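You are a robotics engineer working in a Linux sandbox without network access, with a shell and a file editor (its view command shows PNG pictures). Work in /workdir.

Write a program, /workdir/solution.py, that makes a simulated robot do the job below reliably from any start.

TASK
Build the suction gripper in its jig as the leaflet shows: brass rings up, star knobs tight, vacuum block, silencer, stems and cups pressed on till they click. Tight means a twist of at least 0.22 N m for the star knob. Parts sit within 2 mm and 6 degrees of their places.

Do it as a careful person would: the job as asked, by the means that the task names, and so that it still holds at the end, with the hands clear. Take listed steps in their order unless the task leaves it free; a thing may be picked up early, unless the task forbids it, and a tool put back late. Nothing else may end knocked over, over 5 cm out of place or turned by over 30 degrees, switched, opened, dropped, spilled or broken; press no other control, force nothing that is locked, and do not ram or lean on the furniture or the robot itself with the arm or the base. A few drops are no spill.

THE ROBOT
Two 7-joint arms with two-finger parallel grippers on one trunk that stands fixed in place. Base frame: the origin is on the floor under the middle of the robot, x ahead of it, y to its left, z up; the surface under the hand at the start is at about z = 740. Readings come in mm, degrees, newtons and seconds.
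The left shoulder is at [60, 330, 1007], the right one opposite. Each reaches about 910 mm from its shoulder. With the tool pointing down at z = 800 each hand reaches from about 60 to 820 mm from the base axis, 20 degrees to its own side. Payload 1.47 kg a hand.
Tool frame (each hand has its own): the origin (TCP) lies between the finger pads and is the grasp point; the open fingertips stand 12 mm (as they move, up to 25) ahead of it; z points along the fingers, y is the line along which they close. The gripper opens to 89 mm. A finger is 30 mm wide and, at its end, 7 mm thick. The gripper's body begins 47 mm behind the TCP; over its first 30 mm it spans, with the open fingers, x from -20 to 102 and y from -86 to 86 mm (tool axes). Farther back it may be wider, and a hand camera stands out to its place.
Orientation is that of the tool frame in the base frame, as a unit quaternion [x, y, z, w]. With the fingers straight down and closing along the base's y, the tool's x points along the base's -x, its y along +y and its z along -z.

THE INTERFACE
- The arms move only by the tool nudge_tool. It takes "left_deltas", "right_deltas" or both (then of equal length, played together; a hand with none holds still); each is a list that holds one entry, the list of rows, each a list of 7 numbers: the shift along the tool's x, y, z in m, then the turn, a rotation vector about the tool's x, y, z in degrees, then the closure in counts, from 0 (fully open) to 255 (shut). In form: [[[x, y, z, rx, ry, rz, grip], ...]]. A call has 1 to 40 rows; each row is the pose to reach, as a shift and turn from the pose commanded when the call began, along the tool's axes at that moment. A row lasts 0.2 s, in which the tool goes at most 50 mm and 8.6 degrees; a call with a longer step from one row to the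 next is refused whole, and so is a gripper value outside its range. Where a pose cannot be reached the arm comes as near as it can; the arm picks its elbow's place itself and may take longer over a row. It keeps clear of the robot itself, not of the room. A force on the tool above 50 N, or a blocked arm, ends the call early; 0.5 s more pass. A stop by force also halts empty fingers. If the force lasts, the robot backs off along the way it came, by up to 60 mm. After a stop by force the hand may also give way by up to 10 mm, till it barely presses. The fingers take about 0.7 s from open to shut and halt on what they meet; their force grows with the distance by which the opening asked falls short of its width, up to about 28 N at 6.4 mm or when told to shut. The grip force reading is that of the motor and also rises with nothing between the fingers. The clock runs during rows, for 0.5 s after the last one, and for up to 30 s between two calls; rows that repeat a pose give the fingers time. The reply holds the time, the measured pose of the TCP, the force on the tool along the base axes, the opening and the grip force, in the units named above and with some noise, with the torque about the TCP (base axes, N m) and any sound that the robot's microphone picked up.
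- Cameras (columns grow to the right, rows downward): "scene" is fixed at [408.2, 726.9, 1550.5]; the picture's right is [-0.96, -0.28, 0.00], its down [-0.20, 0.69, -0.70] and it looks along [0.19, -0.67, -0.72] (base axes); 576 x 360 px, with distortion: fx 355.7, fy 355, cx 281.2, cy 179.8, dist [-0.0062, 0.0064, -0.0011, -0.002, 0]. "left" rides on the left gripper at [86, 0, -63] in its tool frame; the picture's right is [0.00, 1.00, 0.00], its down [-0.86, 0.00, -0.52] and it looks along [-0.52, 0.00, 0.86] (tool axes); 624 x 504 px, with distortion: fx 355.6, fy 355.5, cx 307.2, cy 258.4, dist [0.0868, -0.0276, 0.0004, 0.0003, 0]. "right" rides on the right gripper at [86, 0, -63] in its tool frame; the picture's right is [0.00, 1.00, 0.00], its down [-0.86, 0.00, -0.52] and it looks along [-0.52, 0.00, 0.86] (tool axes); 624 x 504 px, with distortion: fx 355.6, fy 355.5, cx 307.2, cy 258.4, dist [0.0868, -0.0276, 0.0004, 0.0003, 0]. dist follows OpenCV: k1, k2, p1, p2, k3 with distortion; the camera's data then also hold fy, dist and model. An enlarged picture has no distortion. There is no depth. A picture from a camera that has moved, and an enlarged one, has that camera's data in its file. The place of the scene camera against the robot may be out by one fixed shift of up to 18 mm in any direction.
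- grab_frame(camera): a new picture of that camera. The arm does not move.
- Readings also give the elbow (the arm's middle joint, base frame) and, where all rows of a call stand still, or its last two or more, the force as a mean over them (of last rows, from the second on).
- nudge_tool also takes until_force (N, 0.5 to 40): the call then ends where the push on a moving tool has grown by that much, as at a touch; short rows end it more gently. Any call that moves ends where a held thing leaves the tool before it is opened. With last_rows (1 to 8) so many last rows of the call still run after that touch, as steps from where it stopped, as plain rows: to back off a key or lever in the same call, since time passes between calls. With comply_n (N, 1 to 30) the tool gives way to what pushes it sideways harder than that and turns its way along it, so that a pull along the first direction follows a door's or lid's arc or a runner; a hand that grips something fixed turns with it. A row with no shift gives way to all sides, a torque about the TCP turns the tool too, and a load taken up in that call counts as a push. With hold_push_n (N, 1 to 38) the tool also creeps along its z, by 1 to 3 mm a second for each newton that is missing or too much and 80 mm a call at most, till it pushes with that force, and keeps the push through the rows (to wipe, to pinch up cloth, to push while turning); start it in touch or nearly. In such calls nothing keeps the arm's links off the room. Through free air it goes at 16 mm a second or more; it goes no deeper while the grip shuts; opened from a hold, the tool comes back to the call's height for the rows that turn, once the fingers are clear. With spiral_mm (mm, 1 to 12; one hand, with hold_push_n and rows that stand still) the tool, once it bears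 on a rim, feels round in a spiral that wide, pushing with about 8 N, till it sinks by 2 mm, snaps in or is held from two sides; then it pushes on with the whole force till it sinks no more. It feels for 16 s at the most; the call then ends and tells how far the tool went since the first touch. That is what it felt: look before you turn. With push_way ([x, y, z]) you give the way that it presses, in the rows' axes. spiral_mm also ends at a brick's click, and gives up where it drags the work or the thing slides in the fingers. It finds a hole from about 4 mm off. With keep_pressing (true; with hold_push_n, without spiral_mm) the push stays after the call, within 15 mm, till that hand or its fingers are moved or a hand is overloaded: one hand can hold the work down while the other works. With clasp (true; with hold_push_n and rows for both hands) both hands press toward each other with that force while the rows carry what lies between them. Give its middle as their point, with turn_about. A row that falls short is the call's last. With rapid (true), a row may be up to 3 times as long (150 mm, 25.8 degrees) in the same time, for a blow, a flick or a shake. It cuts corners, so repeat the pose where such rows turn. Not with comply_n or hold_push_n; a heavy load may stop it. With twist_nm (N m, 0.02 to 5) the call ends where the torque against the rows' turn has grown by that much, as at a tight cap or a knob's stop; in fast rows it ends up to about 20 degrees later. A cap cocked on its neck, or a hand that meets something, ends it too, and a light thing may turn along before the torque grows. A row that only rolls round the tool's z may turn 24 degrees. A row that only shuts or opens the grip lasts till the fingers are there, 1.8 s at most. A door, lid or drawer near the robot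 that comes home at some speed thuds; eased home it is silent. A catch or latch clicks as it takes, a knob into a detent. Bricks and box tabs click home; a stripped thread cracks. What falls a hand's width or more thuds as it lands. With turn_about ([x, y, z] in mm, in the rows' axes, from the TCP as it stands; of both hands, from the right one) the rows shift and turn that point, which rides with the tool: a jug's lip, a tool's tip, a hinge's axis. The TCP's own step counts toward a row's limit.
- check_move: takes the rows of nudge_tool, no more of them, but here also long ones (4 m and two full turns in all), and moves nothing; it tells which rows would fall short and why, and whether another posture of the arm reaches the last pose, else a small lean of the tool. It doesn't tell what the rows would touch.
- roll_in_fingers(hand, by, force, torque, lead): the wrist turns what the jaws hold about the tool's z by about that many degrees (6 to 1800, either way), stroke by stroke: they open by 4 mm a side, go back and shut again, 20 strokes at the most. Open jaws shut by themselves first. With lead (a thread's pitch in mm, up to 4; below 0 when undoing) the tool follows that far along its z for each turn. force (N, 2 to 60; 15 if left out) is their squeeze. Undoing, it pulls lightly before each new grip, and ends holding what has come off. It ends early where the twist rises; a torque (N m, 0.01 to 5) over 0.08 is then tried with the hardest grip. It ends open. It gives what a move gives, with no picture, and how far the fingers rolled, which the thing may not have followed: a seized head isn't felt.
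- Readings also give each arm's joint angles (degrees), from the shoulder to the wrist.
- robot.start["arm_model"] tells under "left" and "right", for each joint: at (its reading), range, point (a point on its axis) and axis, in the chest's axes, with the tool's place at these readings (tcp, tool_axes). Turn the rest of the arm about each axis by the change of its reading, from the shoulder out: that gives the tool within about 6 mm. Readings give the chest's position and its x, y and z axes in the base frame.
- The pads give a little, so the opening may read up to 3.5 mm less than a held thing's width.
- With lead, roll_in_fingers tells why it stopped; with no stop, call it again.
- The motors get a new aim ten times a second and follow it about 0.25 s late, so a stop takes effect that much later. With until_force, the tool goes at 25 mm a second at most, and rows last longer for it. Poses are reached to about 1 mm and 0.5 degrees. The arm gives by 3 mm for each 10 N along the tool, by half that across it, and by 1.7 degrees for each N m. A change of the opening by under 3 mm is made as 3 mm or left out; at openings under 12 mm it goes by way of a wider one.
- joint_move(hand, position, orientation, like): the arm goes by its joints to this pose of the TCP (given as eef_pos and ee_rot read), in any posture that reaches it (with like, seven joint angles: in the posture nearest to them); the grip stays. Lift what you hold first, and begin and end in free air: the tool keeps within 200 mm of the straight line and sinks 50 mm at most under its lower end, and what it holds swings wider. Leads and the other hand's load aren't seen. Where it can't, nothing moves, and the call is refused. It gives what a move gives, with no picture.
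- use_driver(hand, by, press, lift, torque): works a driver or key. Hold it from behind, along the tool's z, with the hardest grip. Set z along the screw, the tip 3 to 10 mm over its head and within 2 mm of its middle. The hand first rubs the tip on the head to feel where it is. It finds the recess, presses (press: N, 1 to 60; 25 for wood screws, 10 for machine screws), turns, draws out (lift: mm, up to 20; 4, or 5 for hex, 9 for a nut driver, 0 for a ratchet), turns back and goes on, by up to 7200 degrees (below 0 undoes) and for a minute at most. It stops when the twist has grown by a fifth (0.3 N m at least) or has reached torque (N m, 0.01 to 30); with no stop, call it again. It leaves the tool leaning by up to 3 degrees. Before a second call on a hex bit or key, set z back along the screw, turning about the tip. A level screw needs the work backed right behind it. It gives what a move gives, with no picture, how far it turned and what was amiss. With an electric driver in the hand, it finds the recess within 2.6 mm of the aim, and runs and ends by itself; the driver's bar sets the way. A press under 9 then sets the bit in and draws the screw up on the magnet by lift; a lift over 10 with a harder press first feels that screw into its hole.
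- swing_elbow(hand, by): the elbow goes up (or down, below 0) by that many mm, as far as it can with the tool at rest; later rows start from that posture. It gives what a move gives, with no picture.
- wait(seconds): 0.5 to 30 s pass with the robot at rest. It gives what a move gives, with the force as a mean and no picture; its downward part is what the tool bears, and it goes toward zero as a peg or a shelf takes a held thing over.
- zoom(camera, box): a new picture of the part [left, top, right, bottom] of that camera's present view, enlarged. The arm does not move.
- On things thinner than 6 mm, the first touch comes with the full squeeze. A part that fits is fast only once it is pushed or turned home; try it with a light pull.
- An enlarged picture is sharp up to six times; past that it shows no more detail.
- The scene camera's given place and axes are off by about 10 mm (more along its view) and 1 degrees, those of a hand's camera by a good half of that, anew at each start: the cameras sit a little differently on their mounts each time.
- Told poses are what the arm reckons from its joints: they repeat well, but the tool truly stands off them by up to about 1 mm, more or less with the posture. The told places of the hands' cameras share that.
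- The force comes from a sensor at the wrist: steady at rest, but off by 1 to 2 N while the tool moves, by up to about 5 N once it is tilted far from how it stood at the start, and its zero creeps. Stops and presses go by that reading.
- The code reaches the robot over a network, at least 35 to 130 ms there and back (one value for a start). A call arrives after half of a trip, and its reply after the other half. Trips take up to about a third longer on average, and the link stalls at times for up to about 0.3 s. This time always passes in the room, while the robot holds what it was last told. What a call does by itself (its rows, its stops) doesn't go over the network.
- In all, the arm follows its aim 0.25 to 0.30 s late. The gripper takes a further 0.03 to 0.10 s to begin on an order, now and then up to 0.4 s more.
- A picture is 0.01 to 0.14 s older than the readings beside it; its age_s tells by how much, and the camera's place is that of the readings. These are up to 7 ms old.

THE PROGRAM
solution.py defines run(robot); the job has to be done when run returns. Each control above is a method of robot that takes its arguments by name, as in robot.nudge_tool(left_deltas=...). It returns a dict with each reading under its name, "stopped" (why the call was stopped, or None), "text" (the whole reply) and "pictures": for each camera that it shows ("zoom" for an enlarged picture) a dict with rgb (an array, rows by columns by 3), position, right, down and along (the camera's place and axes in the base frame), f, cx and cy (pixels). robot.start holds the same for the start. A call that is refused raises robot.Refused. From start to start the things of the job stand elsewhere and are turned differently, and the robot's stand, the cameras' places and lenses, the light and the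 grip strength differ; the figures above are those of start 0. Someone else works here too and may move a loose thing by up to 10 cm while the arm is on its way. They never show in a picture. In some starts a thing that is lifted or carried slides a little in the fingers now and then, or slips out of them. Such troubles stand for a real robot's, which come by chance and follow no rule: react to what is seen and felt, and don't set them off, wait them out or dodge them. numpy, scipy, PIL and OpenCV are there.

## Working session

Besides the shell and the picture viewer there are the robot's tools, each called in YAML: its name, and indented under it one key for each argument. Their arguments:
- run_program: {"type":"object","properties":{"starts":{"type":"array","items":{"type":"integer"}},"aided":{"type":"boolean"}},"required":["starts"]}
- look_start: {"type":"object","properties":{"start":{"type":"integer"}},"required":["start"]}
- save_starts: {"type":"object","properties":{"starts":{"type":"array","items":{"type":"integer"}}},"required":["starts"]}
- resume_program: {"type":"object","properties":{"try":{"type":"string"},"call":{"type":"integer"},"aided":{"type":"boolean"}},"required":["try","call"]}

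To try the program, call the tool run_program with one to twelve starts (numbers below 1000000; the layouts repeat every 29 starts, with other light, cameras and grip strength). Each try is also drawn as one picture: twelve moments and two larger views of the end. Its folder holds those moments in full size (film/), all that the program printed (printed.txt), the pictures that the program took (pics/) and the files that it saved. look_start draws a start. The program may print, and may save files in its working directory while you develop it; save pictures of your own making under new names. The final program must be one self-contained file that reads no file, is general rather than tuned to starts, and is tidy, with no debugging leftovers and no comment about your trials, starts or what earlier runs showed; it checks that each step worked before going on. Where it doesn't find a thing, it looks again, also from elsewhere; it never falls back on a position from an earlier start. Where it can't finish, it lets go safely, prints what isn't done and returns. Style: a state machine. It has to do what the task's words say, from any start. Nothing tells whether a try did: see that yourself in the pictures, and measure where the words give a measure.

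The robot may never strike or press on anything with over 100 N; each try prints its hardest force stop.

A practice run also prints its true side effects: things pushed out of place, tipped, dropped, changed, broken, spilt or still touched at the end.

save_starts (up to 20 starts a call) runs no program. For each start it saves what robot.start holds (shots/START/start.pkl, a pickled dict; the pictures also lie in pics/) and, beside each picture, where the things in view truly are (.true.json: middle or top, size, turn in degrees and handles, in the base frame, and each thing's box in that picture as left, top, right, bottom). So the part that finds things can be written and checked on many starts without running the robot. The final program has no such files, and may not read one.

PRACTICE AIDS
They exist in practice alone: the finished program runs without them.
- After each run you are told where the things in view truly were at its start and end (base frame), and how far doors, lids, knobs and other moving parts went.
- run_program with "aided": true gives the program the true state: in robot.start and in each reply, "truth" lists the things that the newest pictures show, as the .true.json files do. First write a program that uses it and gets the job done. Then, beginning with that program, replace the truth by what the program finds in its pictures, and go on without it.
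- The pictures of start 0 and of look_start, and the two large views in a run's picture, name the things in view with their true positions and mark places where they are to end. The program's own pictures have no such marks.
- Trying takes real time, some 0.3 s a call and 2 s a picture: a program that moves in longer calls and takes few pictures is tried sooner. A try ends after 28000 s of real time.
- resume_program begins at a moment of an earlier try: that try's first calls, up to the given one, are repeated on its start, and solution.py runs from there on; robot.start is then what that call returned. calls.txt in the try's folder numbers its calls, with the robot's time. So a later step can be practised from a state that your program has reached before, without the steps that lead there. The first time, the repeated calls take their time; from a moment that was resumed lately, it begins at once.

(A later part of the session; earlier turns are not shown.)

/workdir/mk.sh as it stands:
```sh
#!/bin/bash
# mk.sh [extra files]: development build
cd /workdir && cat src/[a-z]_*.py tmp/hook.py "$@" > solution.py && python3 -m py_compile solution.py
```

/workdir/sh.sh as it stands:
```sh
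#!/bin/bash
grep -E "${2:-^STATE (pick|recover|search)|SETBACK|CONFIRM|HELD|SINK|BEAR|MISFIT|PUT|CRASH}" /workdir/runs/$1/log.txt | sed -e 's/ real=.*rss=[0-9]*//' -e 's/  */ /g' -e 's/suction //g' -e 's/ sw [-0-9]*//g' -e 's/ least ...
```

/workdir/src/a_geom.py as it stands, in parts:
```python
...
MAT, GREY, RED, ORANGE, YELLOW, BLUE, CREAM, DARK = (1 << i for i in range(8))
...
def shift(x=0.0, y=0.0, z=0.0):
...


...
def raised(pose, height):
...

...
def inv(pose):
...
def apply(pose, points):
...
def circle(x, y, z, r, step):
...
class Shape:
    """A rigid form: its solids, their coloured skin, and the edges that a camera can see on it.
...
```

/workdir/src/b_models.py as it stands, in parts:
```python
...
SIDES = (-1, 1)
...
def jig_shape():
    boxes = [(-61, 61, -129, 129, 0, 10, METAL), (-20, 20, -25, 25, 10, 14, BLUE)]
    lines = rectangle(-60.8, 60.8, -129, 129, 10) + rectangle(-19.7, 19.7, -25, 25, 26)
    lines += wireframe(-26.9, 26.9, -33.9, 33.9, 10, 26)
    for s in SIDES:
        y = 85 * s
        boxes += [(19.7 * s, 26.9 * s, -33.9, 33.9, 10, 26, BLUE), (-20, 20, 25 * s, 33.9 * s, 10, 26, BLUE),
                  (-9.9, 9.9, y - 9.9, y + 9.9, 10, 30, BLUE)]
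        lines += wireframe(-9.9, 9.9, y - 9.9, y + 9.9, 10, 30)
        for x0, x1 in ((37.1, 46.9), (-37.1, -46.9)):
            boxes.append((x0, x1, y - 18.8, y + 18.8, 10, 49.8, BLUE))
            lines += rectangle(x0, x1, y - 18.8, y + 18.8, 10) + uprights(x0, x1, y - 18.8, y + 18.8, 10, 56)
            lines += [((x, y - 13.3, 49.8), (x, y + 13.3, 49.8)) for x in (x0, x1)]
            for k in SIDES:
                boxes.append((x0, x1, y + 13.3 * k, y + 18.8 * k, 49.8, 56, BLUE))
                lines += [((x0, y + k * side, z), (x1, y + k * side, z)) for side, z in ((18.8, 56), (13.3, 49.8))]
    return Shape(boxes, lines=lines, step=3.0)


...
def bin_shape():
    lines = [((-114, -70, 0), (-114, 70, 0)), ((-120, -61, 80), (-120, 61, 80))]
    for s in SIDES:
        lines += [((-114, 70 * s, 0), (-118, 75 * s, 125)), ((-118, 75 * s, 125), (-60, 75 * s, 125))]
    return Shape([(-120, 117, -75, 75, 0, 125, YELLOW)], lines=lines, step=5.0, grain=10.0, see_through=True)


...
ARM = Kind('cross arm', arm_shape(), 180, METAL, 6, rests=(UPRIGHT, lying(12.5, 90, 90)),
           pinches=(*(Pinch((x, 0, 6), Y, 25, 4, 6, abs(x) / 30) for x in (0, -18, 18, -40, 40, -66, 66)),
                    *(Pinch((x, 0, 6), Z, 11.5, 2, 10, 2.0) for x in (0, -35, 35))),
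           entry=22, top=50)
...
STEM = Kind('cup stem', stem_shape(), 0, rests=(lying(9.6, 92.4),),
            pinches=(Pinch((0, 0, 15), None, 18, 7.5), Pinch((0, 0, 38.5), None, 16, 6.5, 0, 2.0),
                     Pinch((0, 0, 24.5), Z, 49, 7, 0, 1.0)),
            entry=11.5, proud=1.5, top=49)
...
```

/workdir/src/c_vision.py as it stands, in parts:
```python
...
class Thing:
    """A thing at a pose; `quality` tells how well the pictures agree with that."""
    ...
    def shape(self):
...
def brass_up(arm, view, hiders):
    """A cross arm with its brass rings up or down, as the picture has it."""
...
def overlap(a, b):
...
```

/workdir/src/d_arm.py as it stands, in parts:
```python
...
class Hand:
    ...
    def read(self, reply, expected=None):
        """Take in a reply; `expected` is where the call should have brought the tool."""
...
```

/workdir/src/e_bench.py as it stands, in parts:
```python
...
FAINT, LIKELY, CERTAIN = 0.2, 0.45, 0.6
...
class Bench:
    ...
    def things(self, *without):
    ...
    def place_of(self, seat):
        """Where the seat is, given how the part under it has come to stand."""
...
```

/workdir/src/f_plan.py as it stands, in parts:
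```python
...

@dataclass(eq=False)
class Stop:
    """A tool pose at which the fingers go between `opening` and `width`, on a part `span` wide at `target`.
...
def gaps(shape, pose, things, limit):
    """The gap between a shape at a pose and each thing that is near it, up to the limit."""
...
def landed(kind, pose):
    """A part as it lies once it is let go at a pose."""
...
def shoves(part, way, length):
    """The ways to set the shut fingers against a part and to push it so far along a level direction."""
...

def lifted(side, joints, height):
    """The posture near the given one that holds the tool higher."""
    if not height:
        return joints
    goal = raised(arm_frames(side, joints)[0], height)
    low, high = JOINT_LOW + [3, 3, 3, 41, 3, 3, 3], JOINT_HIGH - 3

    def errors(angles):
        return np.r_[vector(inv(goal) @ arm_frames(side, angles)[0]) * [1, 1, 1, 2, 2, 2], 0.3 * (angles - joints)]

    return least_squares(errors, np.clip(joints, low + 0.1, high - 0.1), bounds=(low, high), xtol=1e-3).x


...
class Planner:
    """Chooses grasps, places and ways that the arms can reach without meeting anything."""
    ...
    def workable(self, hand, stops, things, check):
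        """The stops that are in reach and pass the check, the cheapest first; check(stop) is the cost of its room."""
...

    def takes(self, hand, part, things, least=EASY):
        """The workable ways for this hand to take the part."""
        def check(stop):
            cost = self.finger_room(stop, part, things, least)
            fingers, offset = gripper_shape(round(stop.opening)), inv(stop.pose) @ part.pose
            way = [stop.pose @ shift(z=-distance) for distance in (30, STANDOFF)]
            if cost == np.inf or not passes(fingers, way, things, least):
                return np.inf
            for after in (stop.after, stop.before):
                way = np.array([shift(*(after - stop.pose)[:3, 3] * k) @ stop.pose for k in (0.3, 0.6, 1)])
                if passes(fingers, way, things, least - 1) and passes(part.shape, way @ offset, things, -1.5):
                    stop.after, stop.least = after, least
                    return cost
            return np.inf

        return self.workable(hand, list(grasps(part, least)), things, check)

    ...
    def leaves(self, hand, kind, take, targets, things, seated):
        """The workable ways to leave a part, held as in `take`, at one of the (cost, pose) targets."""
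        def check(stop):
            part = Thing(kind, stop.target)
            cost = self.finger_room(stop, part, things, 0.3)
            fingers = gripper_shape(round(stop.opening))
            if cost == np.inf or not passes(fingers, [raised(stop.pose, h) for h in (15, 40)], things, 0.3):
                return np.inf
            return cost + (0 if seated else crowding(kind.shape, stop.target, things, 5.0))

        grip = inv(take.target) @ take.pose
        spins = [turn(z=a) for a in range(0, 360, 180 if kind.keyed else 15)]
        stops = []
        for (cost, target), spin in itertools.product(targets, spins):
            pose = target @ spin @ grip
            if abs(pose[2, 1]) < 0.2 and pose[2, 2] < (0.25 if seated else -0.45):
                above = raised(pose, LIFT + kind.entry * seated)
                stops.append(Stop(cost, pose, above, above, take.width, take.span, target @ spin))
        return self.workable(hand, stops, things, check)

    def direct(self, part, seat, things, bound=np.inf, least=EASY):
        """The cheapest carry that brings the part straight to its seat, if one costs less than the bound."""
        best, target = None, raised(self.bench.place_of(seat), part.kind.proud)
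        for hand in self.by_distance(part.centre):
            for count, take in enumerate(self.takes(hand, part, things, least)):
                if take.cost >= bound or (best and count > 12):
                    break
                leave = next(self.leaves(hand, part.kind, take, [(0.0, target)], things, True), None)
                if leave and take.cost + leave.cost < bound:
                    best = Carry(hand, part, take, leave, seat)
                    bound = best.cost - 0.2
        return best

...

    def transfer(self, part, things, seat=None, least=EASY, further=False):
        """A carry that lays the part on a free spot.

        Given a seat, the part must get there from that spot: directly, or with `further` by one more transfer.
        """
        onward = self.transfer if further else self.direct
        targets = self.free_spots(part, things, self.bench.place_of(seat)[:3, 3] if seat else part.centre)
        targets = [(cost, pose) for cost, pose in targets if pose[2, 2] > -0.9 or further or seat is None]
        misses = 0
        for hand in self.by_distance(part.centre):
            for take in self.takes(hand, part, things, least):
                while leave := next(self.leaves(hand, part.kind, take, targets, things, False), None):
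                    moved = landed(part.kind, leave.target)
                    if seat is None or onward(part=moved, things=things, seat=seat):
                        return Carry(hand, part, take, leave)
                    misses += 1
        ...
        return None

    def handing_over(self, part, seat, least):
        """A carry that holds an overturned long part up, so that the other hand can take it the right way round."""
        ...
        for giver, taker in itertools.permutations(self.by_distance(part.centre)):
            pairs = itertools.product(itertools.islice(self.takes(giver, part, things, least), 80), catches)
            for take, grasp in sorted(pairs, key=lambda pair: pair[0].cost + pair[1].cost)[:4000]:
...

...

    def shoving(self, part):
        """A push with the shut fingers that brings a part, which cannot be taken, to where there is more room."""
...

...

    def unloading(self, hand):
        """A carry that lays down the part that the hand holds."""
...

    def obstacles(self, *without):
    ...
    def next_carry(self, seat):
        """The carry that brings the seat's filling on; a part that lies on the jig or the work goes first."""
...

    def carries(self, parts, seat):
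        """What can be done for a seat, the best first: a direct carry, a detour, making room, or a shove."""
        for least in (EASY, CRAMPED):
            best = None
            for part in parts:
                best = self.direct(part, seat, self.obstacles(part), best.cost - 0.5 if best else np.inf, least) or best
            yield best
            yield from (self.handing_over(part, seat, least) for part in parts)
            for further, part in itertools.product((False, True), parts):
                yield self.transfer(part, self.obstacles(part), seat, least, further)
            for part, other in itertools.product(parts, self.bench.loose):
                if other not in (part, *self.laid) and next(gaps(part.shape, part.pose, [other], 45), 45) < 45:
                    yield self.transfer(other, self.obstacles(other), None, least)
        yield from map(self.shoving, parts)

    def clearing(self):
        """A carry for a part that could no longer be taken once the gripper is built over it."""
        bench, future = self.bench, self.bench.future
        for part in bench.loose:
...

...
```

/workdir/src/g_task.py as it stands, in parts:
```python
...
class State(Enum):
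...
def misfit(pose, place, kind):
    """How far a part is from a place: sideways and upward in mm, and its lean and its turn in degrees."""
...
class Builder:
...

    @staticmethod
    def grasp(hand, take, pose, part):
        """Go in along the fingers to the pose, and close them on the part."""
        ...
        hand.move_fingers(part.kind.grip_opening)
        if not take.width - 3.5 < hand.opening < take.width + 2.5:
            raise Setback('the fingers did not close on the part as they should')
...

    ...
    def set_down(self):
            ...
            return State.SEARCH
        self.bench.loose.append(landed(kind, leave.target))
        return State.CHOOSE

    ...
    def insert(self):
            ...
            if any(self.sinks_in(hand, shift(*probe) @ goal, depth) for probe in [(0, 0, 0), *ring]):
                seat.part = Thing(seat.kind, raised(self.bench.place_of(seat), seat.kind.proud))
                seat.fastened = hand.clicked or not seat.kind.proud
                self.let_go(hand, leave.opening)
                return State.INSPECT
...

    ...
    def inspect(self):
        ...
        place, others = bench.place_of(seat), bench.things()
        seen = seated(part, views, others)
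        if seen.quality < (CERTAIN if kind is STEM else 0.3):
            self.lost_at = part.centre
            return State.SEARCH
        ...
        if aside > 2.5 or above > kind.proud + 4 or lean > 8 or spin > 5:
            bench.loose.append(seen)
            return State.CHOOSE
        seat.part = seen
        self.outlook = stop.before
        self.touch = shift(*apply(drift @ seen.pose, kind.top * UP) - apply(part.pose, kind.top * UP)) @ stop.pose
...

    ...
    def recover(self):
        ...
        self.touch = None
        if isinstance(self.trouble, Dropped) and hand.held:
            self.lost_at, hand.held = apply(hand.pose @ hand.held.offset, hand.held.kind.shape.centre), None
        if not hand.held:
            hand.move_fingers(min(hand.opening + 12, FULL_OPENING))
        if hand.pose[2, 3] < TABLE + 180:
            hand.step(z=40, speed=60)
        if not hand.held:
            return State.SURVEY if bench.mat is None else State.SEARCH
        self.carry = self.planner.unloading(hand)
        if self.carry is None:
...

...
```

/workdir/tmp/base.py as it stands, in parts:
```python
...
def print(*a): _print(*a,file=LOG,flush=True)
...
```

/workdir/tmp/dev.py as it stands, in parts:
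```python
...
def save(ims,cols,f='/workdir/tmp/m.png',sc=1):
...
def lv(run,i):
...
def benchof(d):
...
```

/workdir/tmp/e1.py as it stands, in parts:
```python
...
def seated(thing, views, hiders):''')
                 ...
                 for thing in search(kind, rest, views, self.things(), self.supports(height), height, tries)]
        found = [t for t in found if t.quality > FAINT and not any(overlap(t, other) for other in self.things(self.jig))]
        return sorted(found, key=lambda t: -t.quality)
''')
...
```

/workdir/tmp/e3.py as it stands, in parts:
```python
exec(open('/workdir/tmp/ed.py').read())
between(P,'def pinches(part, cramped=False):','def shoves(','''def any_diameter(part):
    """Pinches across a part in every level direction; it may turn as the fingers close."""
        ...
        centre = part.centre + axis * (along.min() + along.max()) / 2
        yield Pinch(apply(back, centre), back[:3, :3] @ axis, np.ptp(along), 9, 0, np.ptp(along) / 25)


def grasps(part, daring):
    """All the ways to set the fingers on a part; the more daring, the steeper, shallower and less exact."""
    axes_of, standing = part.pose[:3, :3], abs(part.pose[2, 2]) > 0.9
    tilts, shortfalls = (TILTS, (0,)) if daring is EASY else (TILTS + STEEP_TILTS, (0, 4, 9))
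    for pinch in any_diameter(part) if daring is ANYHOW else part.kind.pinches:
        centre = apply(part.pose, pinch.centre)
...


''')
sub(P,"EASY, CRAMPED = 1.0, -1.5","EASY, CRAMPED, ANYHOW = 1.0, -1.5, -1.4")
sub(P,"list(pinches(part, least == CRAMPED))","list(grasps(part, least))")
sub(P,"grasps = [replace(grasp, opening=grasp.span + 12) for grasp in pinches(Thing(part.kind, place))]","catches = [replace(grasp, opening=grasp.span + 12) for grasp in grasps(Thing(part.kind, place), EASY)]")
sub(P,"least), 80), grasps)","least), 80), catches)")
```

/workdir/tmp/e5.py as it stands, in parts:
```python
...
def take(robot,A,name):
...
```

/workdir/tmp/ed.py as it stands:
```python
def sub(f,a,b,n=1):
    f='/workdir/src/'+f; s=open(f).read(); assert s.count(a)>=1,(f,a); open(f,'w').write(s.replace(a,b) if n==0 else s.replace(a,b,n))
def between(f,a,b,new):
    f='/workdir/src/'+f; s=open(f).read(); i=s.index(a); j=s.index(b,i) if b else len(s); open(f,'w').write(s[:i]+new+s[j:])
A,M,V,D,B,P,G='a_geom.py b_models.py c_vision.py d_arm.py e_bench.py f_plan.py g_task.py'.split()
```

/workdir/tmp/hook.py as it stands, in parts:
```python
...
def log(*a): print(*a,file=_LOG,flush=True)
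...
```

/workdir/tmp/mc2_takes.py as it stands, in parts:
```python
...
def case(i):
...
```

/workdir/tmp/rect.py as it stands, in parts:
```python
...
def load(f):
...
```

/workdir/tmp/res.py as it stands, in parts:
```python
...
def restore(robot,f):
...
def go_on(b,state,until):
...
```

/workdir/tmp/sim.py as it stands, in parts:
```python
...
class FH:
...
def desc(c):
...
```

View /workdir/tmp/m.png

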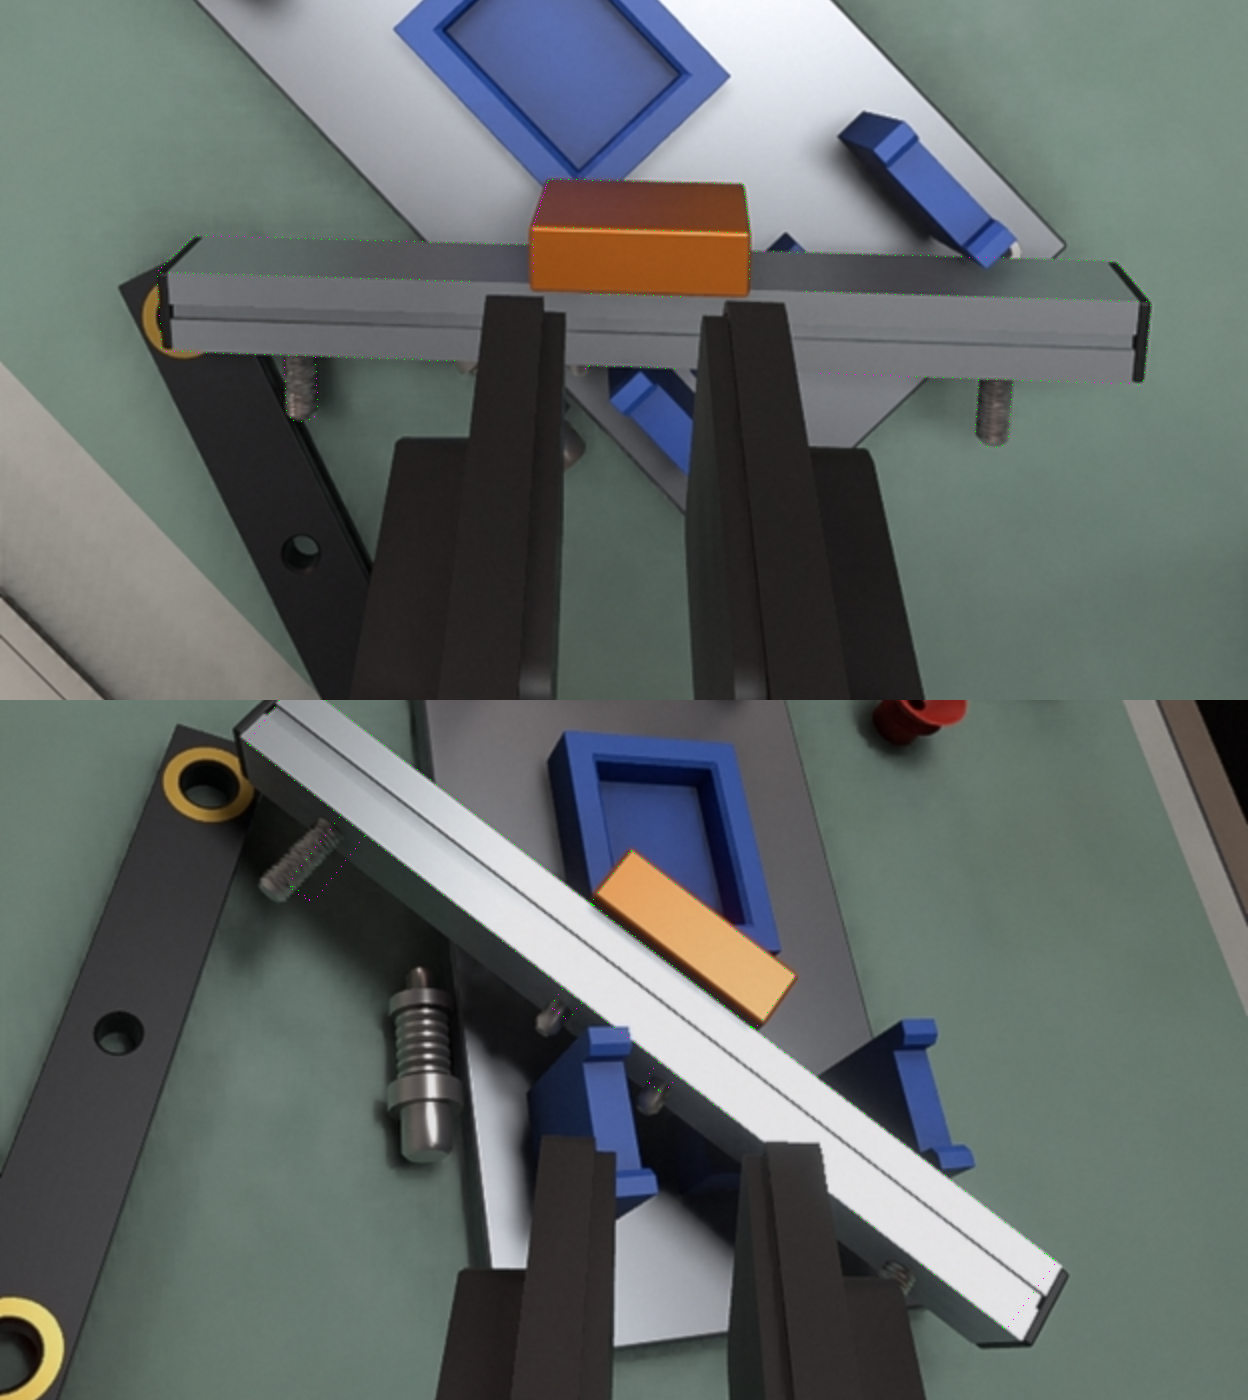

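```bash
cd /workdir; cat > tmp/e4.py <<'E'
exec(open('/workdir/tmp/ed.py').read())
between(P,'def shoves(','def lifted(','')
between(P,'    def shoving(','    def unloading(','')
sub(P,"EASY, CRAMPED, ANYHOW = 1.0, -1.5, -1.4\n","")
sub(P,'''@dataclass(eq=False)
class Stop:''','''class Grip(Enum):
    """How a part is taken: with room to spare, steeply or with the fingers brushing things, or just anyhow."""
    EASY = auto()
    CRAMPED = auto()
    ANYHOW = auto()


@dataclass(eq=False)
class Stop:''')
sub(P,"np.ptp(along), 9, 0, np.ptp(along) / 25)","np.ptp(along), 9, 2, np.ptp(along) / 25)")
sub(P,'''def grasps(part, daring):
    """All the ways to set the fingers on a part; the more daring, the steeper, shallower and less exact."""''','''def grasps(part, grip):
    """All the ways to set the fingers on a part."""''')
sub(P,"if daring is EASY else","if grip is Grip.EASY else")
sub(P,"daring is ANYHOW","grip is Grip.ANYHOW",0)
sub(P,'''    def takes(self, hand, part, things, least=EASY):
        """The workable ways for this hand to take the part."""
''','''    def takes(self, hand, part, things, grip=Grip.EASY):
        """The workable ways for this hand to take the part, and to lift it or else draw it out."""
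''')
sub(P,"for after in (stop.after, stop.before):","for after in (stop.after, stop.before, *(shift(*way) @ stop.pose for way in sideways)):")
sub(P,"""                way = np.array([shift(*(after - stop.pose)[:3, 3] * k) @ stop.pose for k in (0.3, 0.6, 1)])
""","""                way = np.array([shift(*(after - stop.pose)[:3, 3] * k) @ stop.pose for k in (0.3, 0.6, 1)])
""")
sub(P,"        return self.workable(hand, list(grasps(part, least)), things, check)","""        least, sideways = (1.0, []) if grip is Grip.EASY else (-1.5, circle(0, 0, 15, 55, 30)[0])
        return self.workable(hand, list(grasps(part, grip)), things, check)""")
sub(P,"bound=np.inf, least=EASY)","bound=np.inf, grip=Grip.EASY)")
sub(P,"seat=None, least=EASY,","seat=None, grip=Grip.EASY,")
sub(P,"self.takes(hand, part, things, least)","self.takes(hand, part, things, grip)",0)
sub(P,"def handing_over(self, part, seat, least):","def handing_over(self, part, seat, grip):")
sub(P,"self.takes(giver, part, things, least)","self.takes(giver, part, things, grip)")
sub(P,"grasps(Thing(part.kind, place), EASY)","grasps(Thing(part.kind, place), Grip.EASY)")
sub(P,"        grip = inv(take.target) @ take.pose\n","        hold = inv(take.target) @ take.pose\n")
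sub(P,"pose = target @ spin @ grip","pose = target @ spin @ hold")
between(P,'    def carries(','    def clearing(','''    def carries(self, parts, seat):
        """What can be done for a seat, the best first: a direct carry, a detour, or moving a neighbour away."""
        for grip in (Grip.EASY, Grip.CRAMPED):
            best = None
            for part in parts:
                best = self.direct(part, seat, self.obstacles(part), best.cost - 0.5 if best else np.inf, grip) or best
            yield best
            yield from (self.handing_over(part, seat, grip) for part in parts)
            for further, part in itertools.product((False, True), parts):
                yield self.transfer(part, self.obstacles(part), seat, grip, further)
            for part, other in itertools.product(parts, self.bench.loose):
                if other not in (part, *self.laid) and next(gaps(part.shape, part.pose, [other], 45), 45) < 45:
                    yield self.transfer(other, self.obstacles(other), None, grip)
        for grip, part in itertools.product((Grip.CRAMPED, Grip.ANYHOW), parts):
            if part not in self.laid:
                yield self.transfer(part, self.obstacles(part), None, grip)

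''')
sub(M,'''    lines = [((-114, -70, 0), (-114, 70, 0)), ((-120, -61, 80), (-120, 61, 80))]
    for s in SIDES:
''','''    boxes = [(-115, 117, -72, 72, 0, 30, YELLOW), (-120, 117, -75, 75, 30, 82, YELLOW),
             (-50, 117, -75, 75, 82, 125, YELLOW)]
    lines = [((-114, -70, 0), (-114, 70, 0)), ((-120, -61, 80), (-120, 61, 80))]
    for s in SIDES:
        boxes.append((-120, -50, 58 * s, 75 * s, 82, 125, YELLOW))
''')
sub(M,"Shape([(-120, 117, -75, 75, 0, 125, YELLOW)], lines","Shape(boxes, lines")
sub(G,"if not take.width - 3.5 < hand.opening < take.width + 2.5:","if not take.width - 3.5 < hand.opening < take.span + 2.5:")
sub(G,'''        self.bench.loose.append(landed(kind, leave.target))
''','''        self.planner.laid.append(landed(kind, leave.target))
        self.bench.loose.append(self.planner.laid[-1])
''')
E
python3 tmp/e4.py; cat > tmp/mc2_b.py <<'E'
import sys; a=sys.argv[1:]; sys.argv=sys.argv[:1]
exec(open('/workdir/tmp/mc2_takes.py').read())
for i in eval(a[0]):
    if isinstance(i,str):
        B=benchof(pickle.load(open(i,'rb'))['bench']); P=Planner(B,[FH('right'),FH('left')]); seat=next(s for s in B.seats if not s.done)
    else: B,H,P,seat=case(i)
    t0=time.time(); c=P.next_carry(seat)
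    print(str(i)[-20:],seat.kind.name,c and (desc(c),c.take.width,c.take.least),'%.0fs'%(time.time()-t0),flush=True)
E
(python3 tmp/mc2_b.py '["runs/038_start43/s0411_choose.pkl",2,21,23,24,28,38,40,49,50,51]' > tmp/o1.txt 2>&1 &  python3 tmp/mc2_b.py '[56,57,67,87,92,93,103,111,117,119]' > tmp/o2.txt 2>&1; wait); cat tmp/o1.txt tmp/o2.txt | cut -c1-220
```

```text
t43/s0411_choose.pkl cup stem ('cup stem     r at [ 696. -474.] tilt 58 w 16/28 sw 0 cost 7.1 -> seat [451.  84.] tilt 34 hd 180 op 28 sw 0 cost 0.0', 16, -1.5) 1s
2 cup stem ('cup stem     r at [ 708. -445.] tilt 10 w 49/61 sw -15 cost 3.4 -> SPOT [ 652. -462.] tilt 6 hd -9 op 61 sw 0 cost 0.5', 14, -1.5) 2s
21 suction cup ('suction cup  l at [646. 116.] tilt 10 w 30/36 sw 0 cost 8.9 -> SPOT [702.  62.] tilt 10 hd -87 op 42 sw 0 cost 2.6', 23, -1.5) 14s
23 silencer ('silencer     r at [646. -66.] tilt 0 w 38/44 sw 0 cost 4.9 -> SPOT [473. 142.] tilt 0 hd -90 op 50 sw 0 cost 1.7', 38, -1.5) 5s
24 cup stem ('suction cup  r at [486. -13.] tilt 0 w 30/42 sw 0 cost 0.0 -> SPOT [452.  -8.] tilt 0 hd 30 op 42 sw 0 cost 0.3', 23, 1.0) 2s
28 suction cup ('suction cup  r at [ 659. -101.] tilt 10 w 30/36 sw 0 cost 4.0 -> seat [641.  34.] tilt 65 hd 105 op 42 sw 0 cost 0.3', 23, -1.5) 9s
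38 suction cup ('suction cup  r at [ 651. -393.] tilt 0 w 30/36 sw 0 cost 3.8 -> seat [500.  34.] tilt 75 hd 0 op 42 sw 0 cost 0.0', 23, -1.5) 2s
40 cup stem None 12s
49 cup stem ('cup stem     r at [ 761. -109.] tilt 10 w 49/61 sw 0 cost 4.0 -> SPOT [674. -68.] tilt 5 hd 92 op 61 sw 0 cost 0.8', 14, -1.5) 3s
50 silencer ('silencer     r at [660. -37.] tilt 0 w 16/28 sw 0 cost 1.6 -> seat [570.  49.] tilt 90 hd -15 op 28 sw 0 cost 0.0', 16, -1.5) 3s
51 cup stem ('suction cup  r at [784. -76.] tilt 20 w 30/42 sw 0 cost 1.3 -> SPOT [752. -18.] tilt 20 hd 15 op 42 sw 0 cost 0.6', 23, 1.0) 1s
56 suction cup ('suction cup  l at [546. 127.] tilt 10 w 30/36 sw 0 cost 9.6 -> SPOT [ 412. -148.] tilt 10 hd -45 op 42 sw 0 cost 3.4', 23, -1.5) 39s
57 cup stem ('cup stem     l at [607.  87.] tilt 0 w 16/28 sw 0 cost 3.0 -> seat [451. -86.] tilt 92 hd 15 op 28 sw 0 cost 0.0', 16, -1.5) 3s
67 suction cup ('suction cup  l at [632.   3.] tilt 0 w 31/43 sw 0 cost 2.1 -> SPOT [601.  27.] tilt 0 hd -149 op 43 sw 0 cost 2.5', 23, -1.5) 12s
87 cup stem ('suction cup  l at [422.  57.] tilt 0 w 30/42 sw 0 cost 0.4 -> SPOT [382.  12.] tilt 0 hd 30 op 42 sw 0 cost 0.5', 23, 1.0) 3s
92 cup stem ('cup stem     r at [ 512. -100.] tilt 20 w 37/49 sw 0 cost 8.2 -> SPOT [ 411. -209.] tilt 20 hd 99 op 49 sw 0 cost 4.0', 14, -1.5) 13s
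93 cup stem ('cup stem     r at [ 702. -437.] tilt 10 w 41/53 sw -15 cost 2.5 -> SPOT [ 628. -438.] tilt 10 hd 133 op 53 sw 0 cost 0.5', 14, -1.5) 2s
103 cup stem ('cup stem     r at [543. -65.] tilt 10 w 45/57 sw 0 cost 5.3 -> SPOT [ 340. -139.] tilt 10 hd -63 op 57 sw 0 cost 1.8', 14, -1.5) 6s
111 silencer ('silencer     r at [ 433. -243.] tilt 0 w 38/50 sw 0 cost 3.8 -> SPOT [573. -88.] tilt 0 hd 90 op 50 sw 0 cost 1.3', 38, -1.5) 4s
117 silencer ('silencer     l at [514.  28.] tilt 0 w 16/28 sw 0 cost 2.5 -> seat [469.  50.] tilt 90 hd 0 op 28 sw 0 cost 0.0', 16, -1.5) 8s
119 silencer None 10s
```

```bash
cd /workdir; cat > tmp/e5.py <<'E'
exec(open('/workdir/tmp/ed.py').read())
sub(G,'''        seen = seated(part, views, others)
''','''        seen = seated(part, views, others)
        seen = brass_up(seen, views[-1], others) if kind is ARM else seen
''')
sub(G,'''        if isinstance(self.trouble, Dropped) and hand.held:
            self.lost_at, hand.held = apply(hand.pose @ hand.held.offset, hand.held.kind.shape.centre), None
        if not hand.held:
''','''        if isinstance(self.trouble, Dropped) and hand.held:
            part, hand.held = Thing(hand.held.kind, hand.pose @ hand.held.offset), None
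            self.lost_at = part.centre
            if self.carry.seat and misfit(part.pose, bench.place_of(self.seat), part.kind)[0] < 12:
                self.expect_in_seat(fastened=False)
        if not hand.held:
''')
sub(G,'''            return State.SURVEY if bench.mat is None else State.SEARCH
''','''            if bench.mat is None:
                return State.SURVEY
            return State.INSPECT if self.seat and self.seat.part and not self.seat.done else State.SEARCH
''')
sub(G,'''                seat.part = Thing(seat.kind, raised(self.bench.place_of(seat), seat.kind.proud))
                seat.fastened = hand.clicked or not seat.kind.proud
''','''                self.expect_in_seat(fastened=hand.clicked)
''')
sub(G,'''    @staticmethod
    def sinks_in(''','''    def expect_in_seat(self, fastened):
        """Note that the part should now stand in its seat; the inspection tells whether it does."""
        seat = self.seat
        seat.part = Thing(seat.kind, raised(self.bench.place_of(seat), seat.kind.proud))
        seat.fastened = fastened or not seat.kind.proud

    @staticmethod
    def sinks_in(''')
sub(G,'''        seat.part = seen
        self.outlook''','''        seat.part, self.lost_at = seen, None
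        self.outlook''')
sub(G,'''            bench.loose.append(seen)
            return State.CHOOSE
''','''            bench.loose.append(seen)
            return State.CHOOSE
''')
E
python3 tmp/e5.py; sed -n '/def recover/,/def finish/p' src/g_task.py; awk 'length>120{print FILENAME":"FNR}' src/*.py
cat > tmp/x1.py <<'E'
def run(robot):
    b=restore(robot,'/workdir/runs/038_start38/s0053_search.pkl'); b.lost_at=np.array([514.,10.4,850]); b.hand=b.hands[1]
    go_on(b,State.SEARCH,lambda b:all(s.done for s in b.bench.seats[:3]))
E
./mk.sh tmp/res.py tmp/x1.py; sed -n '50,56p' runs/038_start38/calls.txt | cut -c1-120
```

```text
    def recover(self):
        """Get the hand free and empty, and go on from what the cameras then show."""
        hand, bench = self.hand, self.bench
        if self.touch is not None and not isinstance(self.trouble, Dropped):
            self.planner.failed.append(self.touch)
        self.touch = None
        if isinstance(self.trouble, Dropped) and hand.held:
            part, hand.held = Thing(hand.held.kind, hand.pose @ hand.held.offset), None
            self.lost_at = part.centre
            if self.carry.seat and misfit(part.pose, bench.place_of(self.seat), part.kind)[0] < 12:
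                self.expect_in_seat(fastened=False)
        if not hand.held:
            hand.move_fingers(min(hand.opening + 12, FULL_OPENING))
        if hand.pose[2, 3] < TABLE + 180:
            hand.step(z=40, speed=60)
        if not hand.held:
            if bench.mat is None:
                return State.SURVEY
            return State.INSPECT if self.seat and self.seat.part and not self.seat.done else State.SEARCH
        self.carry = self.planner.unloading(hand)
        if self.carry is None:
            return State.FINISH
        self.lost_at = apply(self.carry.leave.target, hand.held.kind.shape.centre)
        return State.SET_DOWN

    def finish(self):
src/e_bench.py:140
50 92.7 s nudge_tool
51 94.7 s joint_move
52 95.9 s nudge_tool
53 97.5 s nudge_tool
54 103.4 s joint_move
55 103.5 s grab_frame
56 103.6 s zoom
```

```bash
cd /workdir; python3 - <<'E'
exec(open('/workdir/tmp/ed.py').read())
sub(G,'''            if bench.mat is None:
                return State.SURVEY
            return State.INSPECT if self.seat and self.seat.part and not self.seat.done else State.SEARCH
''','''            return State.SURVEY if bench.mat is None else State.SEARCH
''')
sub(G,"seat.part, self.lost_at = seen, None","seat.part = seen")
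sub(B,'''        found = [t for t in found if t.quality > FAINT and not any(overlap(t, other) for other in self.things(self.jig))]
''','''        found = [t for t in found if t.quality > FAINT and not any(overlap(t, o) for o in self.things(self.jig))]
''')
import glob,re,numpy as np
from collections import defaultdict
Q=defaultdict(list)
for f in glob.glob('runs/029_*/log.txt')+glob.glob('runs/03[68]_*/log.txt'):
    for q,k in re.findall(r'SEATED q (\S+).*\n\s+MISFIT (\w+ ?[a-z]*)',open(f).read()): Q[k].append(float(q))
for k,v in Q.items(): print(k,len(v),np.percentile(v,[0,2,10,50]).round(2))
E
./mk.sh tmp/res.py tmp/x1.py
```

```text
main beam 20 [0.84 0.86 0.9  0.95]
cross arm 40 [0.72 0.77 0.82 0.9 ]
star knob 80 [0.9  0.9  0.92 0.96]
vacuum block 36 [0.86 0.88 0.92 0.96]
silencer  36 [0.66 0.68 0.77 0.83]
cup stem 142 [0.84 0.87 0.89 0.91]
suction cup 136 [0.65 0.79 0.84 0.88]
```

resume_program:
  try: "038_start38"
  call: 53

```text
start 38: the program ran to its end; ended at 263 s after 89 calls; force stops 0; side effects: none; picture: runs/039_start38/film.png
truly, at the start (base frame, mm): main beam middle [367.0, 202.0, 769.0], turned -79.0 degrees; cross arm middle [662.0, 48.0, 746.0], turned 163.0 degrees; cross arm middle [473.0, 330.0, 746.0], turned -176.0 degrees; cup stem middle [329.0, -311.0, 749.0], turned 58.0 degrees; suction cup middle [336.0, -102.0, 751.0], turned -78.0 degrees; cup stem middle [592.0, 56.0, 749.0], turned -172.0 degrees; suction cup middle [410.0, -133.0, 751.0], turned 5.0 degrees; star knob middle [683.0, 331.0, 751.0], turned 17.0 degrees; cup stem middle [368.0, -380.0, 749.0], turned -141.0 degrees; suction cup middle [409.0, -66.0, 751.0], turned 55.0 degrees; cup stem middle [530.0, -394.0, 749.0], turned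 -89.0 degrees; suction cup middle [711.0, -323.0, 751.0], turned -106.0 degrees; star knob middle [598.0, 286.0, 751.0], turned -23.0 degrees; vacuum block middle [392.0, -214.0, 752.0], turned 87.0 degrees; silencer middle [539.0, -243.0, 748.0], turned 140.0 degrees
truly, at the end (base frame, mm): main beam middle [520.0, 0.0, 783.0], turned 90.0 degrees; cross arm middle [521.0, -85.0, 796.0], turned 90.0 degrees; cross arm middle [520.0, 85.0, 796.0], turned 90.0 degrees; cup stem middle [329.0, -311.0, 749.0], turned 58.0 degrees; suction cup middle [336.0, -102.0, 751.0], turned -78.0 degrees; cup stem middle [613.0, 194.0, 749.0], turned -78.0 degrees; suction cup middle [410.0, -133.0, 751.0], turned 5.0 degrees; star knob middle [683.0, 331.0, 751.0], turned 17.0 degrees; cup stem middle [368.0, -380.0, 749.0], turned -141.0 degrees; suction cup middle [409.0, -66.0, 751.0], turned 55.0 degrees; cup stem middle [530.0, -394.0, 749.0], turned -89.0 degrees; suction cup middle [711.0, -323.0, 751.0], turned -106.0 degrees; star knob middle [598.0, 286.0, 751.0], turned -23.0 degrees; vacuum block middle [392.0, -214.0, 752.0], turned 87.0 degrees; silencer middle [539.0, -243.0, 748.0], turned 140.0 degrees; gripper leaflet middle [829.0, -22.0, 873.0], turned -88.0 degrees
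```

```bash
cd /workdir; W=170 ./sh.sh 039_start38 '^STATE|SETBACK|CONFIRM|HELD|SINK|MISFIT|FOUND' | grep -v choose | head -24; python3 - <<'E'
exec(open('/workdir/tmp/ed.py').read())
sub(G,"(CERTAIN if kind is STEM else 0.3)","(CERTAIN if kind is STEM else LIKELY)")
E
grep -c REFUSED runs/038_start43/log.txt; grep -n " 912.7 s" runs/038_start43/calls.txt | head -3
cat > tmp/x1.py <<'E'
def run(robot):
    b=restore(robot,'/workdir/runs/038_start43/s0411_choose.pkl')
    go_on(b,State.CHOOSE,lambda b:all(s.done for s in b.bench.seats[:11]))
E
./mk.sh tmp/res.py tmp/x1.py
```

```text
STATE search t=97.5 call 0 
 CONFIRM cup q 0.76 moved 1.1 
 FOUND {} jig:0.92 knob:0.88 knob:0.82 lock:0.98 cup:0.76 cup:0.75 cup:0.73 cup:0.68 arm:0.91 arm:0.83 stem:0.77 stem:0.76 stem:0.76 stem:0.72 ncer:0.80 beam:0.63 rack:4.
STATE pick t=103.3 call 4 main beam l at [548. 59. 781.] q 0.63 tilt 11 w 20/32 cost 2.1 -> SPOT [402. -80. 940.] tilt 90 op 32 cost 9.4
 CONFIRM cross arm q 0.92 moved 0.3 | cup stem q 0.80 moved 0.1 | main beam q 0.78 moved 1.1 
STATE hand_over t=138.8 call 12 
 HELD main beam shift [ 0.5 -0.1 -0.2] turn [ 0.3 -0.2 -0.2] q 0.81 
STATE insert t=158.3 call 22 
 HELD main beam shift [-0.5 -0. 0. ] turn [ 0. -0.3 0. ] q 0.96 
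 SINK main beam True h -0.3 [0.3 0.2]
STATE inspect t=175.3 call 31 
 MISFIT main beam [0.1 0. 0. 0.4]
STATE pick t=178.7 call 35 cup stem l at [591. 55. 749.] q 0.80 tilt 2 w 49/61 cost 2.0 -> SPOT [588. 192. 750.] tilt 2 op 61 cost 1.2
 CONFIRM cross arm q 0.96 moved 0.6 | cup stem q 0.86 moved 1.1 
STATE set_down t=195.9 call 44 
STATE pick t=204.2 call 49 cross arm l at [661. 48. 746.] q 0.96 tilt 0 w 25/37 cost 0.0 -> seat [520. -85. 790.] tilt 0 op 37 cost 1.0
 CONFIRM cross arm q 0.90 moved 0.5 
STATE insert t=220.2 call 57 
 HELD cross arm shift [ 0.2 -0.1 0.5] turn [ 0.1 -0.3 -0.1] q 0.95 
 SINK cross arm True h -0.1 [0.4 0.2]
STATE inspect t=231.2 call 65 
 MISFIT cross arm [ 0.8 -0. 0. 0.2]
STATE pick t=234.4 call 69 cross arm l at [472. 330. 746.] q 0.91 tilt 0 w 25/37 cost 0.0 -> seat [519. 85. 790.] tilt 0 op 37 cost 1.0
 CONFIRM cross arm q 0.99 moved 0.6 
5
404:404 912.7 s nudge_tool
405:405 912.7 s grab_frame
```

resume_program:
  try: "038_start43"
  call: 406

```text
start 43: the program ran to its end; ended at 2884 s after 731 calls; force stops 0; side effects: none; picture: runs/040_start43/film.png
truly, at the start (base frame, mm): main beam middle [364.0, 346.0, 769.0], turned -111.0 degrees; cross arm middle [334.0, 33.0, 746.0], turned -161.0 degrees; cross arm middle [669.0, 277.0, 746.0], turned 15.0 degrees; cup stem middle [354.0, -372.0, 749.0], turned -160.0 degrees; suction cup middle [420.0, 59.0, 751.0], turned -9.0 degrees; cup stem middle [691.0, -176.0, 749.0], turned -74.0 degrees; suction cup middle [700.0, -111.0, 751.0], turned 135.0 degrees; star knob middle [522.0, 277.0, 751.0], turned 169.0 degrees; cup stem middle [646.0, -42.0, 749.0], turned 150.0 degrees; suction cup middle [628.0, -176.0, 751.0], turned -73.0 degrees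; cup stem middle [633.0, -405.0, 749.0], turned -50.0 degrees; suction cup middle [435.0, -347.0, 751.0], turned -175.0 degrees; star knob middle [679.0, 437.0, 751.0], turned 45.0 degrees; vacuum block middle [369.0, -124.0, 752.0], turned -113.0 degrees; silencer middle [645.0, -252.0, 748.0], turned -125.0 degrees
truly, at the end (base frame, mm): main beam middle [520.0, 0.0, 783.0], turned -90.0 degrees; cross arm middle [520.0, -85.0, 796.0], turned -90.0 degrees; cross arm middle [410.0, 62.0, 774.0], turned -85.0 degrees; cup stem middle [590.0, -85.0, 816.0], turned -85.0 degrees; suction cup middle [416.0, 52.0, 751.0], turned 4.0 degrees; cup stem middle [450.0, -85.0, 815.0], turned 134.0 degrees; suction cup middle [700.0, -111.0, 751.0], turned 135.0 degrees; star knob middle [520.0, -85.0, 813.0], turned 132.0 degrees; cup stem middle [441.0, 77.0, 749.0], turned 34.0 degrees; suction cup middle [628.0, -176.0, 751.0], turned -73.0 degrees; cup stem middle [426.0, 65.0, 749.0], turned 49.0 degrees; suction cup middle [435.0, -347.0, 751.0], turned -175.0 degrees; star knob middle [521.0, 85.0, 813.0], turned 32.0 degrees; vacuum block middle [520.0, 1.0, 803.0], turned -90.0 degrees; silencer middle [520.0, 1.0, 825.0], turned -178.0 degrees
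```

```bash
cd /workdir; ./dg.sh 040; W=200 ./sh.sh 040_start43 '^STATE|SETBACK|CONFIRM|HELD|SINK|MISFIT|FOUND|SEATED|DRIFT' | head -30; cat runs/040_start43/printed.txt | head; cat > tmp/t2.py <<'E'
exec(open('/workdir/tmp/dev.py').read())
save([lv('038_start43',110).rgb]+[lv('040_start43',i).rgb for i in (0,2,4)],2,sc=0.9)
E
python3 tmp/t2.py
```

```text
040_start43 choose t=2883.7 call 731 real=4040 cpu=1342 rss=291 
   ev tight:stem@0 gone@0 S@37 gone@37 T:stem@63 tight:stem@63 gone@79 [stem@79 the fingers met something on their way t] S@87 [stem@106 the fingers met something on their way t] S@114 S@141 gone@141 {cup stem: 1} S@227 gone@238 S@243 gone@243 gone@243 {cup stem: 1} S@323 gone@323 gone@323 {cup stem: 1} S@410 gone@410 gone@410 gone@410 {suction cup: 1, cup stem: 1} S@491 gone@491 gone@491 gone@491 {suction cup: 1, cup stem: 1} S@576 gone@576 {cup stem: 1} S@652 gone@652 gone@652 {cup stem: 1}
   h 2.7 -1.7  | N s9!
STATE choose t=909.6 call 0 
STATE pick t=909.6 call 0 cup stem r at [ 696. -474. 749.] q 0.78 tilt 58 w 16/28 cost 7.1 least -1.5 -> seat [451. 84. 792.] tilt 34 op 28 cost 0.0
 CONFIRM cup stem GONE q 0.78 moved 0.0 
STATE search t=915.7 call 4 
 CONFIRM 
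 FOUND {} stem:0.00 stem:0.00 stem:0.00 ncer:0.00 lock:0.00 knob:0.00 knob:0.00 arm:0.00 arm:0.00 beam:0.00 jig:0.65 cup:0.82 cup:0.66 cup:0.59 cup:0.74 stem:0.80 rack:4.56 bin:1.22 flet:2.47
STATE choose t=920.0 call 9 
STATE pick t=920.0 call 9 cup stem r at [ 705. -490. 749.] q 0.80 tilt 45 w 16/28 cost 6.1 -> seat [451. 84. 792.] tilt 47 op 28 cost 0.1
 CONFIRM cup stem q 0.89 moved 0.4 
STATE insert t=941.2 call 18 
 HELD cup stem shift [ 0.3 0.2 -0.5] turn [0.2 0.9 0.2] q 1.00 
 DRIFT [-0.74, 0.97, 0.9, 0.27, 0.16, -0.36] q 0.84 beam [-0.5 0.1 0. 0. -0. 0. ]
 SINK cup stem True h 2.7 [-0.7 1.4]
STATE inspect t=959.8 call 32 
 DRIFT [-0.56, 0.57, 1.32, 0.4, -0.11, -0.24] q 0.79 beam [-0.5 0.1 0. 0. -0. -0.1]
 SEATED q 0.26 
STATE search t=965.8 call 37 
 CONFIRM cup GONE q 0.66 moved 0.0 
 CONFIRM 
 CONFIRM cup q 0.87 moved 0.1 
 CONFIRM cup q 0.68 moved 1.4 | cup q 0.64 moved 0.3 
 FOUND {} stem:0.00 stem:0.00 stem:0.00 ncer:0.00 lock:0.00 knob:0.00 knob:0.00 arm:0.00 arm:0.00 beam:0.00 jig:0.65 cup:0.82 cup:0.68 cup:0.74 cup:0.64 stem:0.85 rack:4.56 bin:1.22 flet:2.47
STATE choose t=1036.6 call 63 
STATE pick t=1036.6 call 63 cup stem l at [730. 65. 753.] q 0.85 tilt 10 w 49/61 cost 4.5 least -1.5 -> SPOT [328. 102. 750.] tilt 50 op 61 cost 0.8
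 CONFIRM cup stem q 0.66 moved 2.9 
STATE set_down t=1064.0 call 72 
STATE choose t=1074.7 call 79 
STATE pick t=1074.7 call 79 cup stem l at [352. 102. 749.] q 0.00 tilt 0 w 18/30 cost 0.8 -> seat [452. 84. 792.] tilt 92 op 30 cost 1.3
 CONFIRM cup GONE q 0.64 moved 0.0 | cup stem q 0.78 moved 2.4 
SETBACK Setback('the fingers met something on their way to the part')
```

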